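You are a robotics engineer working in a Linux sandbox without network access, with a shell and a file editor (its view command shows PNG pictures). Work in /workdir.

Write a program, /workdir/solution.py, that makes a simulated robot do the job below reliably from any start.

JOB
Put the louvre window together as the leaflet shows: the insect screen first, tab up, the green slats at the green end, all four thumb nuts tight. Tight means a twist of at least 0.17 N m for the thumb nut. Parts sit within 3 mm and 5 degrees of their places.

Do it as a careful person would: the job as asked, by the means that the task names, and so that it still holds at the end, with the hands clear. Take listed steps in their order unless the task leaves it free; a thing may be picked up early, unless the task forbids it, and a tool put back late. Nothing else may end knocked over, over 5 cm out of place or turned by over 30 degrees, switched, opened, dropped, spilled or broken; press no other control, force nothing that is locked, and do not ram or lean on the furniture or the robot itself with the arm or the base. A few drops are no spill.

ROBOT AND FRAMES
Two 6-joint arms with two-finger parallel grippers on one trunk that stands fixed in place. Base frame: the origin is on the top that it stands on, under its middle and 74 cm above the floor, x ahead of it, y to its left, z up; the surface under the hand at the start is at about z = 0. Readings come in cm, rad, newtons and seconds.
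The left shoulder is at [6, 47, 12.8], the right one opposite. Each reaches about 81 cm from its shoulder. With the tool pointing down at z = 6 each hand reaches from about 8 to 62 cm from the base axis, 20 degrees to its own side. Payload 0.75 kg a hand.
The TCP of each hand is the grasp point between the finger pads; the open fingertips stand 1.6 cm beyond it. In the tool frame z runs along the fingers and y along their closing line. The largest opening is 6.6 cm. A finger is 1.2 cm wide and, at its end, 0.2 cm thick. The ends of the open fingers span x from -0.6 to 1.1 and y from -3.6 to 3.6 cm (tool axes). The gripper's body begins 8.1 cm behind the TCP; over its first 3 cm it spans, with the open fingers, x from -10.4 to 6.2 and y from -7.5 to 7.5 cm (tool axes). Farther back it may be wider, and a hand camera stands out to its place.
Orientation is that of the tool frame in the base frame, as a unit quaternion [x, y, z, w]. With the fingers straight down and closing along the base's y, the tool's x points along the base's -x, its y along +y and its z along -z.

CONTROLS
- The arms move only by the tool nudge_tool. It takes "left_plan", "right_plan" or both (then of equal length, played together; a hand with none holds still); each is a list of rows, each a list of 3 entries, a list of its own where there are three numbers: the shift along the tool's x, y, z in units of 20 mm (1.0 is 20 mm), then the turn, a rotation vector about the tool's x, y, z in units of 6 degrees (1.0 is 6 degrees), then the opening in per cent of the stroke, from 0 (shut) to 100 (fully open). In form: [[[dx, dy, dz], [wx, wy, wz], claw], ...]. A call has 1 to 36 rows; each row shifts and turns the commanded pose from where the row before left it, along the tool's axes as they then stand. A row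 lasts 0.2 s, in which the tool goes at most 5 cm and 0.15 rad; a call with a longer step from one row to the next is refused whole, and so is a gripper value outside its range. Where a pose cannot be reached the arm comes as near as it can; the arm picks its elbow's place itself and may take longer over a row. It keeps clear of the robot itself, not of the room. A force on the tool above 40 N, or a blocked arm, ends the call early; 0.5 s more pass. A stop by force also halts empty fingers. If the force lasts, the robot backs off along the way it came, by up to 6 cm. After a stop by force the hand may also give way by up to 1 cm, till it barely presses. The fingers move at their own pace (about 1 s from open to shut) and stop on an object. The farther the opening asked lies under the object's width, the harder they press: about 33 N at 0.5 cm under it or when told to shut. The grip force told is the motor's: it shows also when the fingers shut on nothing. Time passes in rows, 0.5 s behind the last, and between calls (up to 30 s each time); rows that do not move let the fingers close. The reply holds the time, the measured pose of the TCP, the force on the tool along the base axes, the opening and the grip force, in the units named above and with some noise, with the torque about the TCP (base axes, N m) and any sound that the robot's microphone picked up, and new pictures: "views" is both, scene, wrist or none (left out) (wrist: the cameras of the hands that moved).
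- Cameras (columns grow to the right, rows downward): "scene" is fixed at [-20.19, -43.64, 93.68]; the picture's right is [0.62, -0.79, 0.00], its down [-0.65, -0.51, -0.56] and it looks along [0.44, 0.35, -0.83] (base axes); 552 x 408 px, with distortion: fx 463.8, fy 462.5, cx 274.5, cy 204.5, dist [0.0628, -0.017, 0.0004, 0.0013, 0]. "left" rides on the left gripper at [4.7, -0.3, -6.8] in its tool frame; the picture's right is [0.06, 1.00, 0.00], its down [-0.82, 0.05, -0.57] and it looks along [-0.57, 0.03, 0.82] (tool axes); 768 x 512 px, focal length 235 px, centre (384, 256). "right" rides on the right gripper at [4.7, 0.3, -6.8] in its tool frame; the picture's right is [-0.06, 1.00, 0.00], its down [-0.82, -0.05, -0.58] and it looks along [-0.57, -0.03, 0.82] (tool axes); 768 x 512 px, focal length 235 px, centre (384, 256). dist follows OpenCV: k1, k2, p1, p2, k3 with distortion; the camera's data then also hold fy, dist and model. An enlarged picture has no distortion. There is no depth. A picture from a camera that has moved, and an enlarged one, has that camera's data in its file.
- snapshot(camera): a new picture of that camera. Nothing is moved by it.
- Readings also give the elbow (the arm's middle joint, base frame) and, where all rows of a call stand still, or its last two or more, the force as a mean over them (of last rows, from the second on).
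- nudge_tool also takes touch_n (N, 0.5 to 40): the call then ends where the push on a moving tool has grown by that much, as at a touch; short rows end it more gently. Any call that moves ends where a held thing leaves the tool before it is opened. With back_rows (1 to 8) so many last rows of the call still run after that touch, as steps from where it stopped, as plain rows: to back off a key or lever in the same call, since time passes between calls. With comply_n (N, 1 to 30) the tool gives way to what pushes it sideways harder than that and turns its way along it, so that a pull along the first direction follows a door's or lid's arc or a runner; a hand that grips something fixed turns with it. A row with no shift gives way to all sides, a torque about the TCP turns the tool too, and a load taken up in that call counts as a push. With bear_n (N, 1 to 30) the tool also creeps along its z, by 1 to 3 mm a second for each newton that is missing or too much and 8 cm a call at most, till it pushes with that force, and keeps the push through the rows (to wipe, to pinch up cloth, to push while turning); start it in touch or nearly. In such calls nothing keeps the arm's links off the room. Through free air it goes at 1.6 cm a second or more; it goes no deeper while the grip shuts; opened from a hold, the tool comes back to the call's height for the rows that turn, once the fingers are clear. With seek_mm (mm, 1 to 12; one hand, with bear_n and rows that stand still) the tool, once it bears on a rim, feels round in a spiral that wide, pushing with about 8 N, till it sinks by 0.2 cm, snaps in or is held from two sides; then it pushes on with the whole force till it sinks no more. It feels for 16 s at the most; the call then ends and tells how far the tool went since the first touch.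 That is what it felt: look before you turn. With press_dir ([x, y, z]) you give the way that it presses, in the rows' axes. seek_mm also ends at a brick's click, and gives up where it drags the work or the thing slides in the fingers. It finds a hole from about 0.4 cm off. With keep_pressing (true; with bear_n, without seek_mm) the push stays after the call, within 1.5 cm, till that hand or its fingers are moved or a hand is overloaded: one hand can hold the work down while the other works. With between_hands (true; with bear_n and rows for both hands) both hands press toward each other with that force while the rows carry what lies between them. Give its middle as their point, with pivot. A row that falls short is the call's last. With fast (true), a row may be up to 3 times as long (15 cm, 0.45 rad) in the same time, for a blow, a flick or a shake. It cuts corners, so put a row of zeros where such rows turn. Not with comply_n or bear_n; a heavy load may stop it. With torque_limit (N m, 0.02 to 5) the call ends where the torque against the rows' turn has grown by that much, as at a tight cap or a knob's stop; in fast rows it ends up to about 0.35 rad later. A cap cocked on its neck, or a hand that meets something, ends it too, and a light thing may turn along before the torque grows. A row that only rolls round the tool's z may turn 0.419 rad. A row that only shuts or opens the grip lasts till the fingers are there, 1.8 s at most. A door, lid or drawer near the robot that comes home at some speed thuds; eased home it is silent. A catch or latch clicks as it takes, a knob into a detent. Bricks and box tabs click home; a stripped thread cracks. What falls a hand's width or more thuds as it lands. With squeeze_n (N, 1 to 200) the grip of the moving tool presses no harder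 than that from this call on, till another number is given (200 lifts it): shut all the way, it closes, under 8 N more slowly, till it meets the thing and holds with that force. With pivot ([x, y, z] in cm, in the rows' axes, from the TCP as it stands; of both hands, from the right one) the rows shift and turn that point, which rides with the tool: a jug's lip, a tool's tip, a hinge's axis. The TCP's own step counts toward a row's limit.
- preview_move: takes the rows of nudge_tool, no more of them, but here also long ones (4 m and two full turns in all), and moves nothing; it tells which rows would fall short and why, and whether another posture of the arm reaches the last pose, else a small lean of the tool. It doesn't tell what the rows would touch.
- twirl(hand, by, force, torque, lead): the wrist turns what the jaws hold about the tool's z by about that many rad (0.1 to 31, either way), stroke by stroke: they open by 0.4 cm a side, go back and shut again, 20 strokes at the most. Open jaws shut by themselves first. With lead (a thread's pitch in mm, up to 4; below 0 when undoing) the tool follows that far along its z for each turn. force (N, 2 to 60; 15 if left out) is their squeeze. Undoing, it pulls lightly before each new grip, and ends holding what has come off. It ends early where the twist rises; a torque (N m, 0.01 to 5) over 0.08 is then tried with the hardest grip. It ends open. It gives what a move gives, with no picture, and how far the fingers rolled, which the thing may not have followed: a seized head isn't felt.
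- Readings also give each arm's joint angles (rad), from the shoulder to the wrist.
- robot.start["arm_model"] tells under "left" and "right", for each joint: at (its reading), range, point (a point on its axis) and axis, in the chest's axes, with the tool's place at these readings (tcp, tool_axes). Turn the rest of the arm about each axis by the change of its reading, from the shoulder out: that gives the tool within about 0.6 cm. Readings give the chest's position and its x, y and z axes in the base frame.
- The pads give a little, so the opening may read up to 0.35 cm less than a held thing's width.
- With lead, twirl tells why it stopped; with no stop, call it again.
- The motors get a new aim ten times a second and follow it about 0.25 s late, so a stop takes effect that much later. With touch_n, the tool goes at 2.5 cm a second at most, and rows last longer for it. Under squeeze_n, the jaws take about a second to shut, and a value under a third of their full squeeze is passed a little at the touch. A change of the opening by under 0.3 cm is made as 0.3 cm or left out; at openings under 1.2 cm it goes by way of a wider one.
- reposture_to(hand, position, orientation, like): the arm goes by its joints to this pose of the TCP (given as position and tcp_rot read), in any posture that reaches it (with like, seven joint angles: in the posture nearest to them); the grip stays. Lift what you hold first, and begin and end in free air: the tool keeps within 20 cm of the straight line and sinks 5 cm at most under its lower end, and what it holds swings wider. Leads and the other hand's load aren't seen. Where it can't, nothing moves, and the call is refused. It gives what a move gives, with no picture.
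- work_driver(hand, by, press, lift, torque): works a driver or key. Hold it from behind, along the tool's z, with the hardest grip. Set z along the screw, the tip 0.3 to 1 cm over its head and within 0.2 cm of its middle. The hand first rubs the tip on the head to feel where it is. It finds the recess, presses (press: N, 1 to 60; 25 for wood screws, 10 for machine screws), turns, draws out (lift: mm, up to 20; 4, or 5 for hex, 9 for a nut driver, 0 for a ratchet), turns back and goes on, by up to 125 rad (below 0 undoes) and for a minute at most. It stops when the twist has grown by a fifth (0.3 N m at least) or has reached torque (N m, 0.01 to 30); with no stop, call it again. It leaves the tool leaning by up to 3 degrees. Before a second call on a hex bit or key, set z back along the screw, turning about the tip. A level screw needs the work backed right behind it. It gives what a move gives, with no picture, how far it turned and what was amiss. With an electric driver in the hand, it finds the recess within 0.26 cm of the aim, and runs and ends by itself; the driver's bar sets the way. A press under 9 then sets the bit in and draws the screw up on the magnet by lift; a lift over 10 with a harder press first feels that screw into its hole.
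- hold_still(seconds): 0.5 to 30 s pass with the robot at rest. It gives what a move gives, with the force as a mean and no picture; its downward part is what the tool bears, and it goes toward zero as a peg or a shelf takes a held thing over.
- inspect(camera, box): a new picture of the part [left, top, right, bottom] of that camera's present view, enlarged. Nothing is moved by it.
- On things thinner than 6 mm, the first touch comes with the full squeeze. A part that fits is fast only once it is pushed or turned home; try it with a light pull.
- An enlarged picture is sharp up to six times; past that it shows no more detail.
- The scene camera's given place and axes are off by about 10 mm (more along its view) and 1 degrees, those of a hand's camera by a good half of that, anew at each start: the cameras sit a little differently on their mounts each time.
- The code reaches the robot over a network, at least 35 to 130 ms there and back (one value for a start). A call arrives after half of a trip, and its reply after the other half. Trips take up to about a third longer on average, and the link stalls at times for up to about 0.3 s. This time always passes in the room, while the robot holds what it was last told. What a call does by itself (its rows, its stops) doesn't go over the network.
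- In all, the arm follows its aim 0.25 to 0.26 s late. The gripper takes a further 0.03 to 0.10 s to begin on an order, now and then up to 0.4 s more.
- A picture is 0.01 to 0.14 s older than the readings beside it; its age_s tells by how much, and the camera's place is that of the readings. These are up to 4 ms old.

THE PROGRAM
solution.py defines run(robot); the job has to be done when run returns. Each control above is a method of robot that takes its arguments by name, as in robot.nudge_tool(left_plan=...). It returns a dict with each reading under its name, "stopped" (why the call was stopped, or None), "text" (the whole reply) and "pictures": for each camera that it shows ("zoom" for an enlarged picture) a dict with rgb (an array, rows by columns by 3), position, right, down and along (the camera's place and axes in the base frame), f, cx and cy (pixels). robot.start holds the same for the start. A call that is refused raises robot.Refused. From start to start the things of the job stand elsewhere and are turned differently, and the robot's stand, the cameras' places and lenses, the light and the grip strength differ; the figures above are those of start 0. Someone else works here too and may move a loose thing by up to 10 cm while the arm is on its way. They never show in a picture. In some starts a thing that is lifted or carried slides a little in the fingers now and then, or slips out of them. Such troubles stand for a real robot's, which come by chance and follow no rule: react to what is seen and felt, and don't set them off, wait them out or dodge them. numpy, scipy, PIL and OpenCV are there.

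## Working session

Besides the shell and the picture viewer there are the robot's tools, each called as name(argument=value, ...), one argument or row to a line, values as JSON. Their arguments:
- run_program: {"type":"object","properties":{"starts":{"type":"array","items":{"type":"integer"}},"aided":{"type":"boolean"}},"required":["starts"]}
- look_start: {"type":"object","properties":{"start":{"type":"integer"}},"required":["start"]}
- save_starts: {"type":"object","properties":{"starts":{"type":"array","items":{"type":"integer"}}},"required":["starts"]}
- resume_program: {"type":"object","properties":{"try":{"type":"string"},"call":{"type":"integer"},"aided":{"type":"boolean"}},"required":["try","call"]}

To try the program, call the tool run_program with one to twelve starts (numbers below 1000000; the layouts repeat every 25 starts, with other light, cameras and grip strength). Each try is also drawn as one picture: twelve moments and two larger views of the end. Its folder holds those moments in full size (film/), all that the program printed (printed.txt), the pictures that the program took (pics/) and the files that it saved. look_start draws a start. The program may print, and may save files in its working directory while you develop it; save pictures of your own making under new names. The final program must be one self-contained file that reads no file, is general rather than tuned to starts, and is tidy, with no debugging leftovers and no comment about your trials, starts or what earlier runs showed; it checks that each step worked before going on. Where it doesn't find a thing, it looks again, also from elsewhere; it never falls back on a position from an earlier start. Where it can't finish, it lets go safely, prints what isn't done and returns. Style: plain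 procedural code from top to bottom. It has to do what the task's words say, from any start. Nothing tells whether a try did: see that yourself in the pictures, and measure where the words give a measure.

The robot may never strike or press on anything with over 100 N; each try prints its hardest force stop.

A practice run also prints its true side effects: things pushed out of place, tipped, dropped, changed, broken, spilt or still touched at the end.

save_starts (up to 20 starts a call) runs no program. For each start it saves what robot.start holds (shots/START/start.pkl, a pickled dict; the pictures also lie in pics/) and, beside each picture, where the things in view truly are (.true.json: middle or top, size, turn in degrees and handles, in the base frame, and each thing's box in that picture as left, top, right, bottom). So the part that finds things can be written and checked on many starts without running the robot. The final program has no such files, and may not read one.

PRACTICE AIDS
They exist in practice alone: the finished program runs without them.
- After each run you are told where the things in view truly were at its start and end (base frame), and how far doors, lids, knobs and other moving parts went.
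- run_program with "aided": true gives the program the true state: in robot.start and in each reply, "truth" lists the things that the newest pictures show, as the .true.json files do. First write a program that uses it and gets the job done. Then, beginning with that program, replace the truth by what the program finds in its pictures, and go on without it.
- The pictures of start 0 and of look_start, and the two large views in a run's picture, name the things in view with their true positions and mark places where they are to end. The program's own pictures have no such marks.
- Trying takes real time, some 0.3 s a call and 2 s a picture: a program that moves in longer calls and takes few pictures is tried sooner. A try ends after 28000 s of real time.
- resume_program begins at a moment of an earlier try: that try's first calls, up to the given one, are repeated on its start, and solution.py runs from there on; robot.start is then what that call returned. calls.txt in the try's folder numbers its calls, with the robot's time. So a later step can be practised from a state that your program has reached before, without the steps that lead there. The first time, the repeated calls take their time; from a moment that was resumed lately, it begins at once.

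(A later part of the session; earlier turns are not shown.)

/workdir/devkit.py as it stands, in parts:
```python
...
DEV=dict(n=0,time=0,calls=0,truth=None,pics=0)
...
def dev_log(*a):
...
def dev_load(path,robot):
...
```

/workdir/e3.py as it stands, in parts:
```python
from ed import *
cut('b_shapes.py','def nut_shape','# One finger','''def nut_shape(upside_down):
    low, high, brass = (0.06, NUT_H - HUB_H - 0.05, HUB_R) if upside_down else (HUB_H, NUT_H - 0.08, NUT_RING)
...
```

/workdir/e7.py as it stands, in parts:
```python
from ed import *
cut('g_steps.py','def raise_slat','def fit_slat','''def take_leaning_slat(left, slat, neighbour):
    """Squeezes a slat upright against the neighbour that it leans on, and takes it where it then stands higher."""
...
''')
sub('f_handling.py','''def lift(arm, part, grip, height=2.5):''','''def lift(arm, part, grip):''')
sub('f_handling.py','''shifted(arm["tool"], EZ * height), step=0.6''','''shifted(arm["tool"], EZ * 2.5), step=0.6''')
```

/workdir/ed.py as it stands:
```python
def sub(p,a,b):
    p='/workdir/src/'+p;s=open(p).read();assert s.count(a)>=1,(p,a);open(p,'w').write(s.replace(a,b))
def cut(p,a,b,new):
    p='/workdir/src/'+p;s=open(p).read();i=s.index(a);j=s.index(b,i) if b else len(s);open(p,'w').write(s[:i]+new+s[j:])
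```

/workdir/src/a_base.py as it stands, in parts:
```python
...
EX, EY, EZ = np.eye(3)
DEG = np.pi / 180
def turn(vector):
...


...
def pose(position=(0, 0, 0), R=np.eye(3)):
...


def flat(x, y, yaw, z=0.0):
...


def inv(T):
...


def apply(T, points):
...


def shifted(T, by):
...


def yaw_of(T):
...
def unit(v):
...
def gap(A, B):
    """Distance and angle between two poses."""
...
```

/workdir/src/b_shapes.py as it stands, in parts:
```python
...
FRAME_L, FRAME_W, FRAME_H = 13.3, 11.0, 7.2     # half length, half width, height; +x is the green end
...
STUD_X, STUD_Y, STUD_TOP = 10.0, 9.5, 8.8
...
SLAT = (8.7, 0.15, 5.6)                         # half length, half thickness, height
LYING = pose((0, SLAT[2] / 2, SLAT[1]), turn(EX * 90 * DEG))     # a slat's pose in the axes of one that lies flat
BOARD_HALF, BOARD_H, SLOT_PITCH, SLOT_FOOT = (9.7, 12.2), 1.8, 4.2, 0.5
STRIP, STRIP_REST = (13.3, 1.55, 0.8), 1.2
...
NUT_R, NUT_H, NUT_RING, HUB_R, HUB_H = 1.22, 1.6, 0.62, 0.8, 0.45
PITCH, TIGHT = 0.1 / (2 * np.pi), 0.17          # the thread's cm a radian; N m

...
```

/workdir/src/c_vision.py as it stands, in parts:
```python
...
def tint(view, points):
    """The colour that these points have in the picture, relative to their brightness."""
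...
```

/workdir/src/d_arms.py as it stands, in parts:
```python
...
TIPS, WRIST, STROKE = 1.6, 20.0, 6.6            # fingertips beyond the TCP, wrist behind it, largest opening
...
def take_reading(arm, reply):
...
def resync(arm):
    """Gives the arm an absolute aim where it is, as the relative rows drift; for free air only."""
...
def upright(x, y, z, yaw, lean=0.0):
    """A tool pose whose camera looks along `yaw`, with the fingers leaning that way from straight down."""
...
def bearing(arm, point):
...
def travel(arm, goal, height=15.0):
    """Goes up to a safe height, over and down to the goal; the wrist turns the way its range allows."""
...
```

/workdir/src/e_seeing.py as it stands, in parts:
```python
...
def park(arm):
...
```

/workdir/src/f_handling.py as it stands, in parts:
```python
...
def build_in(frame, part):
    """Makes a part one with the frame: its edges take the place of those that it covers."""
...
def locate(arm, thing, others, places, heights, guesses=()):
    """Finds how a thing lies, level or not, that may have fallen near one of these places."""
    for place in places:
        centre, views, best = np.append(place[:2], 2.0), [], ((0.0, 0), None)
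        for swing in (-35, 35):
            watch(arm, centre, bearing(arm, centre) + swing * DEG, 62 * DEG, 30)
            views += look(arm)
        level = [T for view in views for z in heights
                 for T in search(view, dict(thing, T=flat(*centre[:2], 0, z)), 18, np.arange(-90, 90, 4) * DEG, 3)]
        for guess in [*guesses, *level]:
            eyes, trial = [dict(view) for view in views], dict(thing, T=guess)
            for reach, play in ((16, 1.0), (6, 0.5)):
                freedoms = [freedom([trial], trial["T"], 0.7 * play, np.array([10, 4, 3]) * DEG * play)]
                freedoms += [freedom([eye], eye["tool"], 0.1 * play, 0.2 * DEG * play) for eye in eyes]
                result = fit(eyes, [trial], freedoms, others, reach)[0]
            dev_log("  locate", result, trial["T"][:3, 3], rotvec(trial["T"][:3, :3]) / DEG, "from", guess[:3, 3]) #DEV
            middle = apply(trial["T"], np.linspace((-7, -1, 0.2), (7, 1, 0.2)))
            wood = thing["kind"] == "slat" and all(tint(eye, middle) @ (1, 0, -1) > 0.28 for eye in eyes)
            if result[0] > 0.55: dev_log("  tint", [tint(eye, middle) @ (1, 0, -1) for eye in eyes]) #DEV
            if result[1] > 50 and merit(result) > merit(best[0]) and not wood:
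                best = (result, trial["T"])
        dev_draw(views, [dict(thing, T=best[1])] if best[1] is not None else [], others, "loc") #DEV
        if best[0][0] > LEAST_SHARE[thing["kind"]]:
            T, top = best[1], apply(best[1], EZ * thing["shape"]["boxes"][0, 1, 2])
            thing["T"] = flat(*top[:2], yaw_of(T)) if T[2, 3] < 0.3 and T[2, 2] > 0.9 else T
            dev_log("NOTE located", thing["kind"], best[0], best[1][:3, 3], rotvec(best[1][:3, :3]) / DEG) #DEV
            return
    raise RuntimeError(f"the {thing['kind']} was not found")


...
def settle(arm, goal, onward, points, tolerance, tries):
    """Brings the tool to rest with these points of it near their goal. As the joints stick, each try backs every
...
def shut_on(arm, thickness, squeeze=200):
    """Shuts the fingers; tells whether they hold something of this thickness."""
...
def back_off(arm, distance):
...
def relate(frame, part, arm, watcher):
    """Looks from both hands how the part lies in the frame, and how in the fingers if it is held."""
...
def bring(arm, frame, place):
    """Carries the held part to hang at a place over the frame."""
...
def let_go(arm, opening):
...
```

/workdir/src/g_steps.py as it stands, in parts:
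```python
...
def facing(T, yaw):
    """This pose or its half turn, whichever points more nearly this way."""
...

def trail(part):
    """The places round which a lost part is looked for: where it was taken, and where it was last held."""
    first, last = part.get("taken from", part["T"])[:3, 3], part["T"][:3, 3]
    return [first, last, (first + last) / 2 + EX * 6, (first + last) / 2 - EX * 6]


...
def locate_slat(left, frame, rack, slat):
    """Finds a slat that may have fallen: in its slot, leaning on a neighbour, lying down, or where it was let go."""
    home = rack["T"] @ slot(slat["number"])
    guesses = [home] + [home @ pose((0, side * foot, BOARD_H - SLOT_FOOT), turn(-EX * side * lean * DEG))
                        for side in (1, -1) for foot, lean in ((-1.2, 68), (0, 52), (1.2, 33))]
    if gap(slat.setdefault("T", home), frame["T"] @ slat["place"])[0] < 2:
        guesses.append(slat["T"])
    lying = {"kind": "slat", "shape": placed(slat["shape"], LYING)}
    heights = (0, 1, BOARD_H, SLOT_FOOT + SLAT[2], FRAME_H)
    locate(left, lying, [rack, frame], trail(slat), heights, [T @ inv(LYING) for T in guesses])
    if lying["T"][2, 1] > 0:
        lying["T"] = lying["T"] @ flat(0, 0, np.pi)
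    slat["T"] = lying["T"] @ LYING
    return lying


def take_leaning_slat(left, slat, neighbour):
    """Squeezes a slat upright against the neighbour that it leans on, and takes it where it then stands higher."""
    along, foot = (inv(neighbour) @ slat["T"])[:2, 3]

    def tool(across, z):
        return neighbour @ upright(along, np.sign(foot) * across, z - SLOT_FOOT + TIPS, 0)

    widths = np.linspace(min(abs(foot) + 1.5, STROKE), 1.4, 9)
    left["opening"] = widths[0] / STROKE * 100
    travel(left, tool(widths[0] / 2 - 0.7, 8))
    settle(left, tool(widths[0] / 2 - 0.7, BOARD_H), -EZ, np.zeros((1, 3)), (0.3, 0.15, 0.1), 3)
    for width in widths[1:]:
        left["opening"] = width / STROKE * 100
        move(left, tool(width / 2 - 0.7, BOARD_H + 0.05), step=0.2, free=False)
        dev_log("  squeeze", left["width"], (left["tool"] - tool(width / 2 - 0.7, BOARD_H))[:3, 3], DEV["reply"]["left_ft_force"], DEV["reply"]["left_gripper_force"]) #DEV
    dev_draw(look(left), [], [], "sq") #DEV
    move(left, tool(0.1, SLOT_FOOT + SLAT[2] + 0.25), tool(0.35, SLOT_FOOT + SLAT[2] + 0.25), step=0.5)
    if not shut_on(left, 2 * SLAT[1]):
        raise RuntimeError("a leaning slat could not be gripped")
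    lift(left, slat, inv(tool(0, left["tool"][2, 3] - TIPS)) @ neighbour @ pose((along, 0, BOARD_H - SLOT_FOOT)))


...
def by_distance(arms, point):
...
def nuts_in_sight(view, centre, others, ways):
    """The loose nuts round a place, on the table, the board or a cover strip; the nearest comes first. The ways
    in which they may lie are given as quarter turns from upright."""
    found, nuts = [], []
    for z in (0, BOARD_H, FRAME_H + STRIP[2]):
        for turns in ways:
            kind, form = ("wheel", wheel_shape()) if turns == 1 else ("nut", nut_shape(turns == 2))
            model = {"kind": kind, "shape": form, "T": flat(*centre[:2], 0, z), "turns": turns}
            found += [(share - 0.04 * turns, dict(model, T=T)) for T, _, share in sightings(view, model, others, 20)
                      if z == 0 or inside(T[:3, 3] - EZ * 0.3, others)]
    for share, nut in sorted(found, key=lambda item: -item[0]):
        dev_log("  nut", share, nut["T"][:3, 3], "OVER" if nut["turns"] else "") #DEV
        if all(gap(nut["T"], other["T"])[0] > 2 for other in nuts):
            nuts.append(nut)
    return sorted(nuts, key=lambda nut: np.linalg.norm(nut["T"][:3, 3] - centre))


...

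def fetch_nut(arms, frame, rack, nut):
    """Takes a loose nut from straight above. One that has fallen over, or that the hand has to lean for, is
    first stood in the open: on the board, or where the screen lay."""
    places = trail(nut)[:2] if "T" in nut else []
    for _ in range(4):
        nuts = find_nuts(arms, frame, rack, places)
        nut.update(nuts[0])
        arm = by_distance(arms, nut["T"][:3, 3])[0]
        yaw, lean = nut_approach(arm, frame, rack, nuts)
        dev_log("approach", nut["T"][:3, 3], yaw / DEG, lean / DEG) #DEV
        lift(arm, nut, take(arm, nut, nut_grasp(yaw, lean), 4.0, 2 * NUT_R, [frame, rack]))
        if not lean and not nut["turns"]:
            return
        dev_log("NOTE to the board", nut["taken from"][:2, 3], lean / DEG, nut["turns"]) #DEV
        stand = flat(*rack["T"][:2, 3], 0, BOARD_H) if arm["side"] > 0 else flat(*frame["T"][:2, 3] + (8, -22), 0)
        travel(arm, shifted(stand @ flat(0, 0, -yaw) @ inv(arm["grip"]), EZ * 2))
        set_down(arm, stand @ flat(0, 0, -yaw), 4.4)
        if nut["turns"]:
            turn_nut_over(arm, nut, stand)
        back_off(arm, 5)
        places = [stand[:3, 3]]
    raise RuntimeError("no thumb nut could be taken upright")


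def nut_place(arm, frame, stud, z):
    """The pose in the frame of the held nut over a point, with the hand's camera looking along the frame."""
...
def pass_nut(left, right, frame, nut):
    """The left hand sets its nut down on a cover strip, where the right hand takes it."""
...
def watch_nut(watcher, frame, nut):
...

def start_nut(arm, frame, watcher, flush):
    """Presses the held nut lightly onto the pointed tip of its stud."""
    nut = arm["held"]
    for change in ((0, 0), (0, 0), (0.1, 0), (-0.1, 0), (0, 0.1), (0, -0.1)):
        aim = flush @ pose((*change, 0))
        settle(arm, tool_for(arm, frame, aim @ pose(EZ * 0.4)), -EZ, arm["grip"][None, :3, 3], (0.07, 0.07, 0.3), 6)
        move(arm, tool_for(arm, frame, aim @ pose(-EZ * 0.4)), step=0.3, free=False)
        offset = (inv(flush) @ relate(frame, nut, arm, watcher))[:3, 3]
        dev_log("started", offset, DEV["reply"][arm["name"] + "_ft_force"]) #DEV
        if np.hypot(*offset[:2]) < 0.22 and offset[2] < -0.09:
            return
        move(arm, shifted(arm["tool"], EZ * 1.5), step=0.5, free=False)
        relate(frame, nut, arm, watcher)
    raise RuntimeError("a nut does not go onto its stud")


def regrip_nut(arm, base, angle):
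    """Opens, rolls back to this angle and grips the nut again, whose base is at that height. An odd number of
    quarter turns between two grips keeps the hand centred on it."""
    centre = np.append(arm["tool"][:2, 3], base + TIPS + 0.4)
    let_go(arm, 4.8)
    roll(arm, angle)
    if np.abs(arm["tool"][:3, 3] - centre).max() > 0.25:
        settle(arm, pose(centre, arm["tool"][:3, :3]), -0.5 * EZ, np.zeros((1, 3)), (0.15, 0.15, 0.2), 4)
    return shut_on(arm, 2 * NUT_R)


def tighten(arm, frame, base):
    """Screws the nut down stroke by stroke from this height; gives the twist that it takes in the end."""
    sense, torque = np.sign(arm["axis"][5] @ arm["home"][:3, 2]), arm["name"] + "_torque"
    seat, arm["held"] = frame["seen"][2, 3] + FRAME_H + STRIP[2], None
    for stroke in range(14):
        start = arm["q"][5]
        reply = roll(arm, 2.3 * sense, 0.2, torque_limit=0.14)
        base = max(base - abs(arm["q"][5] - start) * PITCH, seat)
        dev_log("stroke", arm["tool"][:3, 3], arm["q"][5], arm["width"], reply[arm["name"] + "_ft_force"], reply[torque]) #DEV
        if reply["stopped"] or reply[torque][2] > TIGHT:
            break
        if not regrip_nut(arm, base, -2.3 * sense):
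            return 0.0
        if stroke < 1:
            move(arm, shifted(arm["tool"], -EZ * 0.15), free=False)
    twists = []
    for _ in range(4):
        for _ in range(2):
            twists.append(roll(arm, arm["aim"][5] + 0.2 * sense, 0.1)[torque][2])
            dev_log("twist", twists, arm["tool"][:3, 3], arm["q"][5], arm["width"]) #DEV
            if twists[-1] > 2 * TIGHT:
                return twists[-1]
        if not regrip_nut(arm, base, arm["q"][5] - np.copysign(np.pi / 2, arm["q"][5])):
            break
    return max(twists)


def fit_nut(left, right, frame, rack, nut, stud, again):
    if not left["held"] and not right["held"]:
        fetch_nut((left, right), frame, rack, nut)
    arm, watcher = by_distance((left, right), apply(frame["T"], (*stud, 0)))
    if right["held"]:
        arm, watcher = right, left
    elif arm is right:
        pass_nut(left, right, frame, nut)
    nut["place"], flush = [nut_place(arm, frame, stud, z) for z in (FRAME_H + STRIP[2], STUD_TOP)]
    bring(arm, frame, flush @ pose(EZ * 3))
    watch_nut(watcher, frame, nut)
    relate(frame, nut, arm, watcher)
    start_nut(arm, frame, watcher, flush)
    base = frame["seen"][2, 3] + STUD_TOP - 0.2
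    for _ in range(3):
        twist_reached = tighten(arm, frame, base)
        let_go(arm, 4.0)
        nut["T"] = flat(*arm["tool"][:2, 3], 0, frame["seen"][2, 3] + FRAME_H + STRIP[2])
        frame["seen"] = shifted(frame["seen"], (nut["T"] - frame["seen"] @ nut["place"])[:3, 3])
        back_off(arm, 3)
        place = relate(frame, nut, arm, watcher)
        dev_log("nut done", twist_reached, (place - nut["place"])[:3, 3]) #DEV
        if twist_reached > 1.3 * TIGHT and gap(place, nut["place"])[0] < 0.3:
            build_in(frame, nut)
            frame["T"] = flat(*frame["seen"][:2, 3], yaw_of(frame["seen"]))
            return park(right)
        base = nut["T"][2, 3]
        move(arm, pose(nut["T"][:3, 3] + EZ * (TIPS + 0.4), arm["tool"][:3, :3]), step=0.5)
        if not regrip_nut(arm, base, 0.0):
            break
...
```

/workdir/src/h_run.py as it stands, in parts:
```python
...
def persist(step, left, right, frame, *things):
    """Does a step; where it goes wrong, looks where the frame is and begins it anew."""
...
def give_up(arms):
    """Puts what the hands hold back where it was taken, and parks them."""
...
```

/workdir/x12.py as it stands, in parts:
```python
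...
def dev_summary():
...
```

View /workdir/v/a.png

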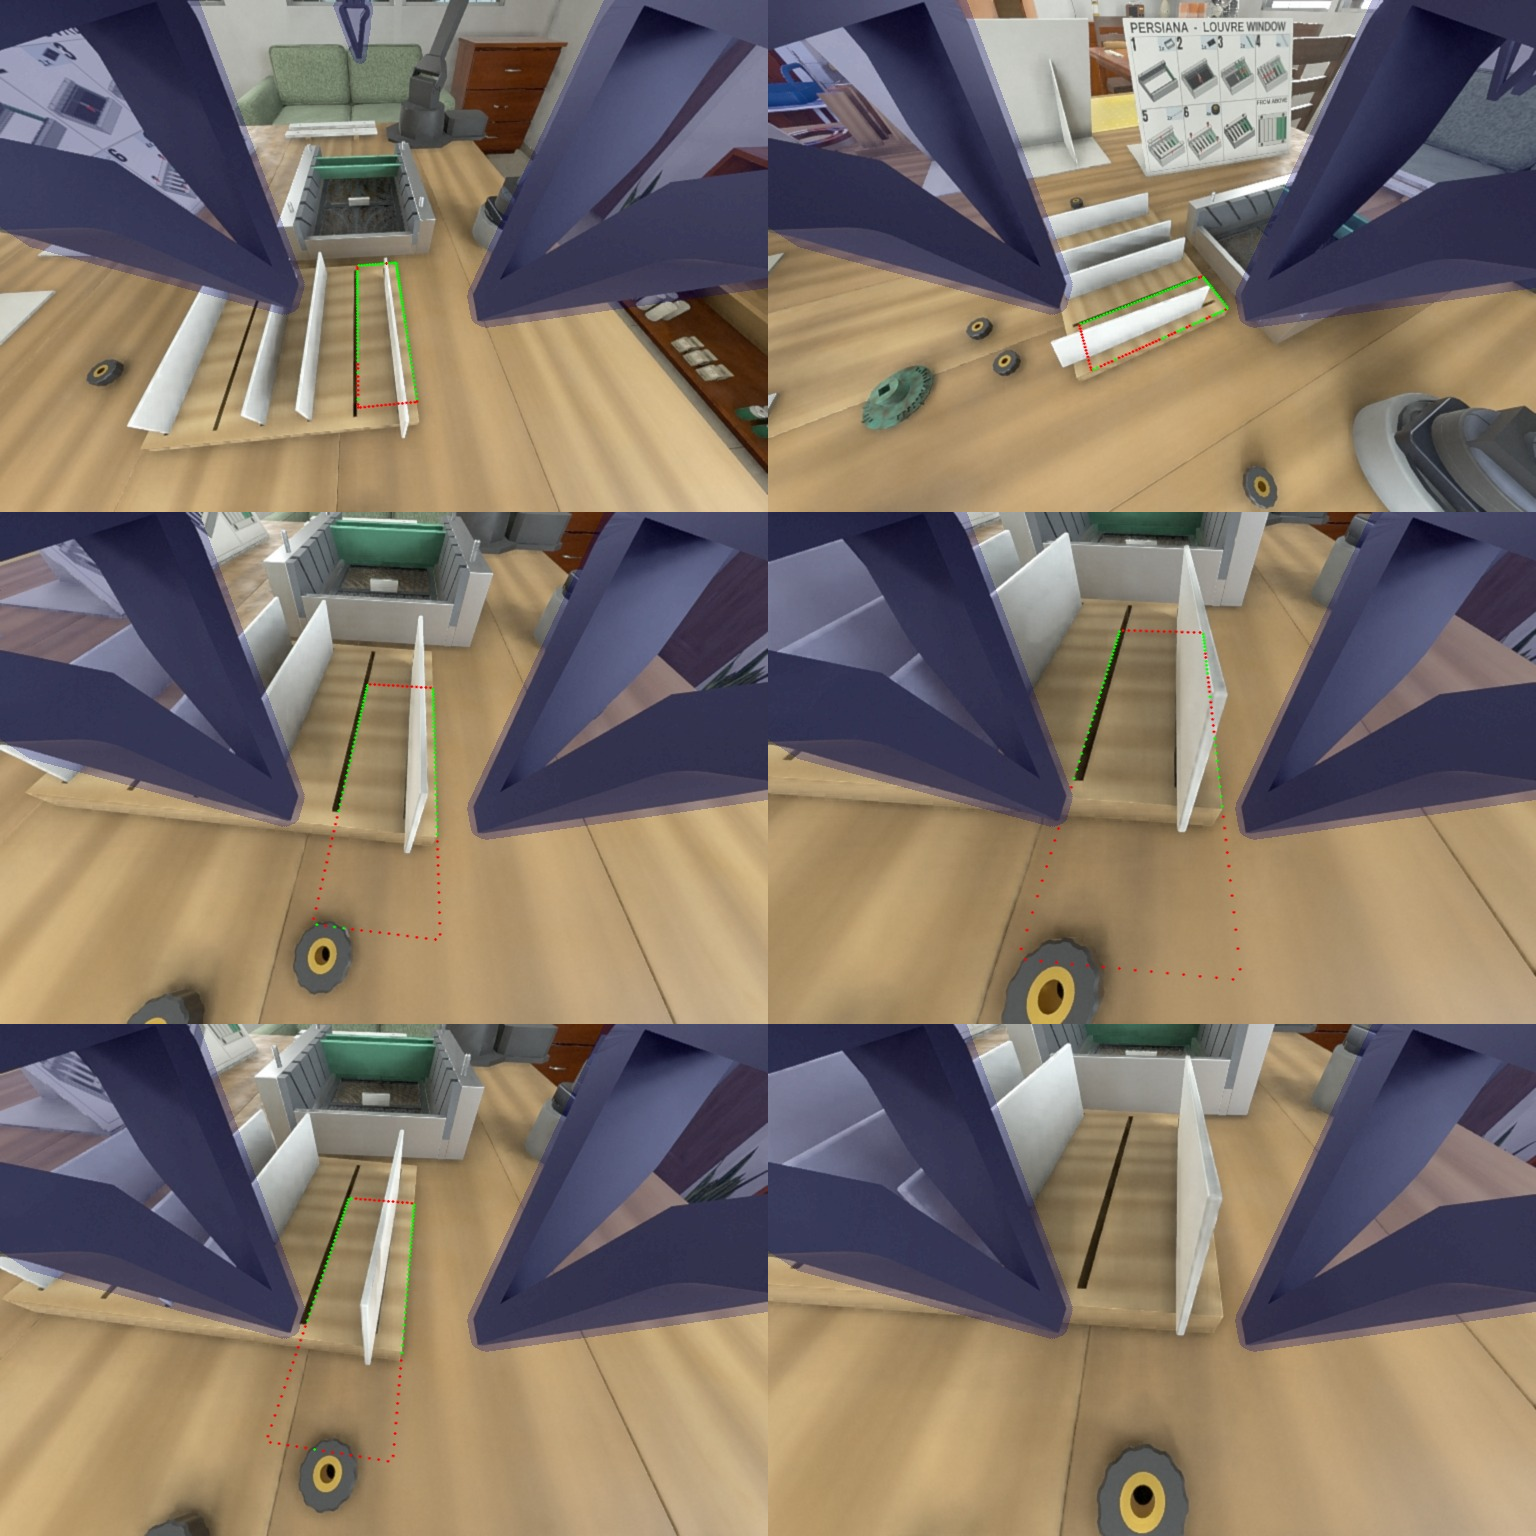

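```bash
cd /workdir; python3 - <<'E'
from ed import *
cut('f_handling.py','            middle = apply(trial["T"]','            if result[1] > 50','''            face = apply(trial["T"], [(x, y, 0.2) for x in range(-7, 8) for y in (-2, -1, 0, 1, 2)])
            square = [eye for eye in eyes if abs(unit(eye["T"][:3, 3] - trial["T"][:3, 3]) @ trial["T"][:3, 2]) > 0.3]
            wood = thing["kind"] == "slat" and any(tint(eye, face) @ (1, 0, -1) > 0.28 for eye in square)
            if result[0] > 0.55: dev_log("  tint", [tint(eye, face) @ (1, 0, -1) for eye in square]) #DEV
''')
sub('g_steps.py','''def trail(part):''','''def right_way_up(T, height):
    """The pose of a part that is the same both ways up, with its z pointing upward."""
    return T if T[2, 2] > 0 else T @ pose(EZ * height, turn(EX * np.pi))


def trail(part):''')
cut('g_steps.py','    guesses = [home] + [home','    if gap(slat.setdefault','''    guesses = [home]
    for side in (1, -1):
        guesses += [home @ pose((side * along, 0, 0.65), turn(-EY * side * 4.3 * DEG)) for along in (1, 2.5, 4)]
        guesses += [home @ pose((along, side * foot, BOARD_H - SLOT_FOOT), turn(-EX * side * lean * DEG))
                    for foot, lean in ((-1.2, 68), (0, 52), (1.2, 33)) for along in (0, -2)]
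''')
cut('g_steps.py','''    if lying["T"][2, 1] > 0:''','def take_leaning','''    slat["T"] = facing(right_way_up(lying["T"] @ LYING, SLAT[2]), yaw_of(home))
    return dict(lying, T=right_way_up(lying["T"], 2 * SLAT[1]))


''')
sub('b_shapes.py','''PITCH, TIGHT =''','''SEAT = FRAME_H + STRIP[2]                       # the height of a nut's base when it is screwed down
PITCH, TIGHT =''')
sub('g_steps.py','FRAME_H + STRIP[2]','SEAT')
sub('g_steps.py','''def fetch_nut(arms, frame, rack, nut):
    """Takes a loose nut from straight above. One that has fallen over, or that the hand has to lean for, is
    first stood in the open: on the board, or where the screen lay."""
    places = trail(nut)[:2] if "T" in nut else []
''','''def fetch_nut(arms, frame, rack, nut, stud):
    """Takes a loose nut from straight above, unless one sits on the stud already. One that has fallen over, or that
    the hand has to lean for, is first stood in the open: on the board, or where the screen lay."""
    places = trail(nut)[1::-1] if "T" in nut else []
''')
sub('g_steps.py','''        nut.update(nuts[0])
''','''        nut.update(nuts[0])
        if np.linalg.norm(apply(inv(frame["T"]), nut["T"][:3, 3])[:2] - stud) < 1:
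            return
''')
cut('g_steps.py','def start_nut(','    for change in ((0, 0), (0, 0), (0.1','''def start_nut(arm, frame, watcher, stud):
    """Presses the held nut lightly onto the pointed tip of its stud; gives the height of its base."""
    nut = arm["held"]
    nut["place"], flush = [nut_place(arm, frame, stud, z) for z in (SEAT, STUD_TOP)]
    bring(arm, frame, flush @ pose(EZ * 3))
    watch_nut(watcher, frame, nut)
    relate(frame, nut, arm, watcher)
''')
sub('g_steps.py','''offset[2] < -0.09:
            return
''','''offset[2] < -0.09:
            return frame["seen"][2, 3] + STUD_TOP - 0.2
''')
sub('g_steps.py','''base + TIPS + 0.4)
    let_go(arm, 4.8)''','''base + TIPS + 0.6)
    let_go(arm, 4.8)''')
sub('g_steps.py','centre).max() > 0.25','centre).max() > 0.2')
sub('g_steps.py','''def tighten(''','''def resume_nut(arm, frame, watcher, nut, stud):
    """Grips a nut anew that sits on its stud; gives the height of its base."""
    frame["seen"], nut["place"], arm["opening"] = frame["T"], flat(*stud, 0, SEAT), 70.0
    nut["T"] = frame["T"] @ nut["place"] @ pose(EZ * 0.3)
    travel(arm, upright(*nut["T"][:2, 3], SEAT + 5, bearing(arm, nut["T"][:3, 3])))
    watch_nut(watcher, frame, nut)
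    base = frame["seen"][2, 3] + max(relate(frame, nut, arm, watcher)[2, 3], SEAT)
    around = pose((*nut["T"][:2, 3], base + TIPS + 0.6), arm["tool"][:3, :3])
    settle(arm, around, -EZ, np.zeros((1, 3)), (0.15, 0.15, 0.2), 4)
    if not shut_on(arm, 2 * NUT_R):
        raise RuntimeError("a thumb nut could not be gripped")
    return base


def tighten(''')
sub('g_steps.py','twists[-1] > 2 * TIGHT','twists[-1] > 1.75 * TIGHT')
cut('g_steps.py','def fit_nut(',None,'''def fit_nut(left, right, frame, rack, nut, stud, again):
    if not left["held"] and not right["held"]:
        fetch_nut((left, right), frame, rack, nut, stud)
    arm, watcher = by_distance((left, right), apply(frame["T"], (*stud, 0)))
    if right["held"]:
        arm, watcher = right, left
    elif left["held"] and arm is right:
        pass_nut(left, right, frame, nut)
    base = start_nut(arm, frame, watcher, stud) if arm["held"] else resume_nut(arm, frame, watcher, nut, stud)
    twist_reached = tighten(arm, frame, base)
    let_go(arm, 4.0)
    nut["T"] = flat(*arm["tool"][:2, 3], 0, frame["seen"][2, 3] + SEAT)
    frame["seen"] = shifted(frame["seen"], (nut["T"] - frame["seen"] @ nut["place"])[:3, 3])
    back_off(arm, 3)
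    place = relate(frame, nut, arm, watcher)
    dev_log("nut done", twist_reached, (place - nut["place"])[:3, 3]) #DEV
    if twist_reached < 1.35 * TIGHT or gap(place, nut["place"])[0] > 0.3:
        raise RuntimeError("a thumb nut is not tight")
    build_in(frame, nut)
    frame["T"] = flat(*frame["seen"][:2, 3], yaw_of(frame["seen"]))
    park(right)
''')
E
cat > x16.py <<'E'
def run(robot):
    cell=dev_load('/workdir/runs/056_start66/state_nut3.pkl',robot)
    (left,right),frame,rack=cell['arms'],cell['frame'],cell['rack']
    DEV['calls']=693
    for a in (left,right): take_reading(a,robot.start);resync(a)
    nut={"T":flat(15.9,4.6,0,8),"taken from":flat(36.7,20.9,0,1.8)}
    first=[1]
    def step(*a,again):
        if not again: raise RuntimeError('test')
        return fit_nut(*a,again=again)
    try: persist(step, left, right, frame, rack, nut, (-STUD_X,-STUD_Y))
    except RuntimeError as e: dev_log('FAILED',e); give_up(cell['arms'])
    dev_summary()
E
python3 build.py x16.py; cat mk12.py; cat x12.py | head -60
```

```text
import sys,re
run,seed=sys.argv[1],sys.argv[2]
open('x12.py','w').write(f"SEED={seed};KINDS=('slat',)\n"+open('xdrop.py').read()+f'''
def run(robot):
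    cell=dev_load('/workdir/runs/{run}/state_slat0.pkl',robot)
    (left,right),frame,rack=cell['arms'],cell['frame'],cell['rack']
    try:
        for k in range(6):
            dev_save(f"slat{{k}}", cell)
            persist(fit_slat, left, right, frame, rack, k)
    except RuntimeError as e: dev_log('FAILED',e); give_up(cell['arms'])
    dev_summary()
''')
SEED=1;KINDS=('slat',)
_lift=lift
DROPPED=set();RNG=np.random.default_rng(SEED)
def lift(arm,part,grip):
    _lift(arm,part,grip)
    if id(part) in DROPPED or part['kind'] not in KINDS: return
    DROPPED.add(id(part));DEV.setdefault('keep',[]).append(part)
    h=RNG.uniform(0.5,7);side=RNG.normal(size=3)*(0.25,0.25,0)*(1+h/4)
    T=in_reach(arm,shifted(arm['tool'],EZ*h+side))@pose(R=turn(RNG.normal(size=3)*2*DEG))
    move(arm,T)
    arm['held']=None;w=arm['width']
    set_grip(arm,w+1.2);set_grip(arm,0)
    look(arm)
    ts=[t for t in DEV['truth'] if part['kind'] in t['name'] and 'board' not in t['name'] and 'rest' not in t['name'] and 'cover nut' not in t['name']]
    t=min(ts,key=lambda t:np.hypot(*(np.array(t['centre'][:2])-T[:2,3]))-10*(t['tilt']>8 and t['centre'][1]>9 and part['kind']=='slat')) if ts else None
    dev_log('NOTE DROP',part['kind'],part.get('number'),h+2.5,t and (t['centre'],t['yaw'],t['tilt'],t['foot_top_z']))
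    raise RuntimeError('dropped')
def dev_summary():
    for l in open('log.txt').read().split('\n'):
        if ('STOP' in l and 'torque grew' not in l) or 'FAILED' in l or ('NOTE' in l and 'retry dropped' not in l and 'located' not in l): print(l[:4]+l[11:120])

def run(robot):
    cell=dev_load('/workdir/runs/034_start8/state_slat0.pkl',robot)
    (left,right),frame,rack=cell['arms'],cell['frame'],cell['rack']
    try:
        for k in range(6):
            dev_save(f"slat{k}", cell)
            persist(fit_slat, left, right, frame, rack, k)
    except RuntimeError as e: dev_log('FAILED',e); give_up(cell['arms'])
    dev_summary()
```

resume_program(
  try="056_start66",
  call=693,
)

```text
start 66: the program ran to its end; ended at 1487 s after 36 calls; force stops 0; side effects: none; picture: runs/057_start66/film.png
truly, at the start (base frame, cm): louvre frame middle [33.2, -3.2, 4.4], turned -91.0 degrees; insect screen middle [38.1, -28.4, 1.0], turned -89.0 degrees; white slat middle [26.7, 20.7, 3.3], turned -89.0 degrees; white slat middle [35.1, 20.8, 3.3], turned -89.0 degrees; white slat middle [39.3, 20.9, 3.3], turned -89.0 degrees; white slat middle [47.7, 21.0, 3.3], turned -89.0 degrees; green slat middle [30.9, 20.8, 3.3], turned -89.0 degrees; green slat middle [43.5, 20.9, 3.3], turned -89.0 degrees; cover strip middle [36.7, -41.9, 1.6], turned -82.0 degrees; cover strip middle [37.5, -48.0, 1.6], turned -82.0 degrees; thumb nut middle [18.6, 38.1, 0.8], turned 83.0 degrees; thumb nut middle [29.1, 33.9, 0.8], turned -79.0 degrees; thumb nut middle [36.0, 40.5, 0.8], turned -105.0 degrees; thumb nut middle [37.1, 35.4, 0.8], turned -59.0 degrees; slat board middle [37.2, 20.9, 0.9], turned -89.0 degrees; leaflet middle [63.5, -19.7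, 13.3], turned -93.0 degrees
truly, at the end (base frame, cm): louvre frame middle [23.9, -4.4, 4.4], turned -178.0 degrees; insect screen middle [24.1, -4.6, 1.5], turned -178.0 degrees; white slat middle [24.0, -6.3, 4.8], turned 2.0 degrees; white slat middle [23.9, -2.4, 4.8], turned 2.0 degrees; white slat middle [23.8, 1.5, 4.8], turned 2.0 degrees; white slat middle [23.7, 5.4, 4.8], turned 2.0 degrees; green slat middle [24.3, -14.1, 4.8], turned 2.0 degrees; green slat middle [24.1, -10.2, 4.8], turned 2.0 degrees; cover strip middle [33.5, -4.0, 7.6], turned 2.0 degrees; cover strip middle [14.4, -4.6, 7.6], turned 2.0 degrees; thumb nut middle [14.1, 5.3, 8.8], turned 44.0 degrees; thumb nut middle [33.7, -14.1, 8.8], turned -123.0 degrees; thumb nut middle [14.7, -14.7, 8.8], turned 153.0 degrees; thumb nut middle [33.1, 5.8, 8.8], turned -152.0 degrees; strip rest middle [37.1, -45.0, 0.6], turned -82.0 degrees; slat board middle [37.1, 20.9, 0.9], turned -89.0 degrees
twists ['0.42'] entered 0 gripped 0 started 0 |  695 1422.3 NOTE retry test
```

```bash
cd /workdir && ls && wc -l src/* && cat build.py && cat devkit.py && cat x16.py && cat x14.py | head -20
```

```text
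__pycache__
build.py
dev0.py
devkit.py
dv.py
e1.py
e2.py
e3.py
e4.py
e5.py
e6.py
e7.py
ed.py
fing.pkl
geo0.py
geo1.py
kin.py
kin2.py
mk12.py
mont.py
pics
rp.py
runs
shots
solution.py
src
src_bak1
src_bak2
src_bak3
st1.py
start0
t.py
t1.py
t2.py
t3.py
t4.py
t5.py
t6.py
t7.py
t8.py
t_finger.py
t_finger2.py
t_finger3.py
t_off.py
t_search.py
t_shapes.py
tab.py
v
x1.py
x10.py
x11.py
x12.py
x13.py
x14.py
x15.py
x16.py
x2.py
x3.py
x4.py
x5.py
x6.py
x7.py
x8.py
x9.py
xdrop.py
   61 src/a_base.py
  187 src/b_shapes.py
  223 src/c_vision.py
  260 src/d_arms.py
  152 src/e_seeing.py
  296 src/f_handling.py
  437 src/g_steps.py
   88 src/h_run.py
 1704 total
import glob,sys,re
final=len(sys.argv)>1 and sys.argv[1]=='final'
parts=[open(f).read() for f in sorted(glob.glob('/workdir/src/[a-y]_*.py'))]
s=''.join(parts)
if final:
    s='\n'.join(l for l in s.split('\n') if '#DEV' not in l)
else:
    s+='\n\n'+open('/workdir/devkit.py').read()
    if len(sys.argv)>1: s+='\n\n'+open(sys.argv[1]).read()
open('/workdir/solution.py','w').write(s)
compile(s,'solution.py','exec')
import pickle,time,os,json,sys
np.set_printoptions(precision=2,suppress=True,linewidth=250)
DEV=dict(n=0,time=0,calls=0,truth=None,pics=0)
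def _fmt(x):
    if isinstance(x,(float,np.floating)): return f'{x:.2f}'
    if isinstance(x,np.ndarray): return '['+' '.join(_fmt(v) for v in x)+']'
    if isinstance(x,(list,tuple)): return '('+' '.join(_fmt(v) for v in x)+')'
    return str(x)
def dev_log(*a):
    with open('log.txt','a') as f: f.write(f"{DEV['calls']:4d} {DEV['time']:6.1f} "+' '.join(_fmt(x) for x in a)+'\n')
def dev_reply(arm,reply):
    DEV['time']=reply.get('time',0);DEV['calls']+=1;DEV['reply']=reply
    if reply.get('truth'): DEV['truth']=reply['truth']
    with open('replies.txt','a') as f: f.write(f"--- {DEV['calls']} {arm['name']} "+' | '.join(l for l in reply['text'].split('\n') if not l.startswith((arm['other']['name']+'_',arm['other']['name']+' joints','chest')))+'\n')
def dev_draw(views,sought,others=(),tag=''):
    os.makedirs('o',exist_ok=True);ims=[]
    for view in views:
        im=(255*(view['image'].clip(0,255)/255)**0.75).astype(np.uint8)[:,:,::-1].copy()
        im[view['mask']]=im[view['mask']]//4*3+np.array([30,0,0],np.uint8)
        for t in sought:
            P,px,n,m=visible_edges(view,t,list(sought)+list(others))
            if not len(P): continue
            o,s=edge_candidates(view,px,n,m,3);mt=(s*np.exp(-.5*(o/0.8)**2)).max(1)
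            for p,k in zip(px,mt): cv2.circle(im,tuple((p*16).astype(int)),12,(0,255,0) if k>.4 else (0,0,255),-1,cv2.LINE_AA,4)
        ims.append(im[::-1,::-1])
    DEV['n']+=1
    name=f"o/{DEV['calls']:04d}_{DEV['n']%10}{tag}"
    cv2.imwrite(name+'.jpg',np.hstack(ims),[1,92])
    slim=lambda ts:[{k:v for k,v in t.items() if k in('kind','T','place','mix')} for t in ts]
    pickle.dump(([dict(v,image=cv2.imencode('.png',v['image'].round().clip(0,255).astype(np.uint8))[1],mask=np.packbits(v['mask']),size=v['mask'].shape) for v in views],slim(sought),slim(others),DEV['truth']),open(name+'.pkl','wb'))
def dev_save(name,cell):
    arms=cell['arms'];robot=arms[0]['robot']
    for a in arms: a['robot']=None
    pickle.dump((cell,DEV['calls']),open(f'state_{name}.pkl','wb'))
    for a in arms: a['robot']=robot
    dev_log('SAVED',name)
def dev_load(path,robot):
    cell,DEV['calls']=pickle.load(open(path,'rb'))
    for a in cell['arms']: a['robot']=robot
    return cell
def dev_truth(*names):
    for t in DEV['truth'] or []:
        if any(n in t['name'] for n in names): dev_log('   TRUE',t['name'],t['centre'],t['yaw'],t['tilt'],t['foot_top_z'])

def dev_summary():
    L=open('log.txt').read().split('\n')
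    n=lambda w:sum(w in l for l in L)
    print('twists',[l.split()[4] for l in L if 'nut done' in l],'entered',n('entered'),'gripped',n('gripped'),'started',n('started'),'|',' ; '.join(l[:100] for l in L if ('STOP' in l and 'torque grew' not in l) or 'FAILED' in l or 'NOTE' in l))

def dev_slat_truth(near,name='slat'):
    ts=[t for t in DEV['truth'] if t['name'].endswith(name)]
    t=min(ts,key=lambda t:np.hypot(*(np.array(t['centre'][:2])-near[:2]))-10*(t['tilt']>8))
    return t['centre'],t['yaw'],t['tilt'],t['foot_top_z']
def run(robot):
    cell=dev_load('/workdir/runs/056_start66/state_nut3.pkl',robot)
    (left,right),frame,rack=cell['arms'],cell['frame'],cell['rack']
    DEV['calls']=693
    for a in (left,right): take_reading(a,robot.start);resync(a)
    nut={"T":flat(15.9,4.6,0,8),"taken from":flat(36.7,20.9,0,1.8)}
    first=[1]
    def step(*a,again):
        if not again: raise RuntimeError('test')
        return fit_nut(*a,again=again)
    try: persist(step, left, right, frame, rack, nut, (-STUD_X,-STUD_Y))
    except RuntimeError as e: dev_log('FAILED',e); give_up(cell['arms'])
    dev_summary()
SEED=1;FAR=0.35;KINDS=dict(screen=1,strip=1,nut=0.6)
_lift=lift
DROPPED=set();RNG=[]
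def lift(arm,part,grip):
    _lift(arm,part,grip)
    if not RNG: RNG.append(np.random.default_rng(SEED+int(abs(part['T'][0,3])*1000)))
    rng=RNG[0]
    if id(part) in DROPPED or part['kind'] not in KINDS: return
    DROPPED.add(id(part));DEV.setdefault('keep',[]).append(part)
    if rng.uniform()>KINDS[part['kind']]: return
    h=rng.uniform(2,9);side=rng.normal(size=3)*(0.12,0.12,0)*(1+h/4)
    T=in_reach(arm,shifted(arm['tool'],EZ*h+side))@pose(R=turn(rng.normal(size=3)*1.5*DEG))
    if rng.uniform()<FAR:
        T=in_reach(arm,shifted(T,EZ*(15-T[2,3])));move(arm,T)
        T=in_reach(arm,shifted(T,unit((np.array([25,-6,15])-T[:3,3]))*rng.uniform(2,14)))
    move(arm,T)
    arm['held']=None;w=arm['width']
    set_grip(arm,w+1.2);set_grip(arm,0)
    part['T']=arm['tool']@arm['grip']
    look(arm)
```

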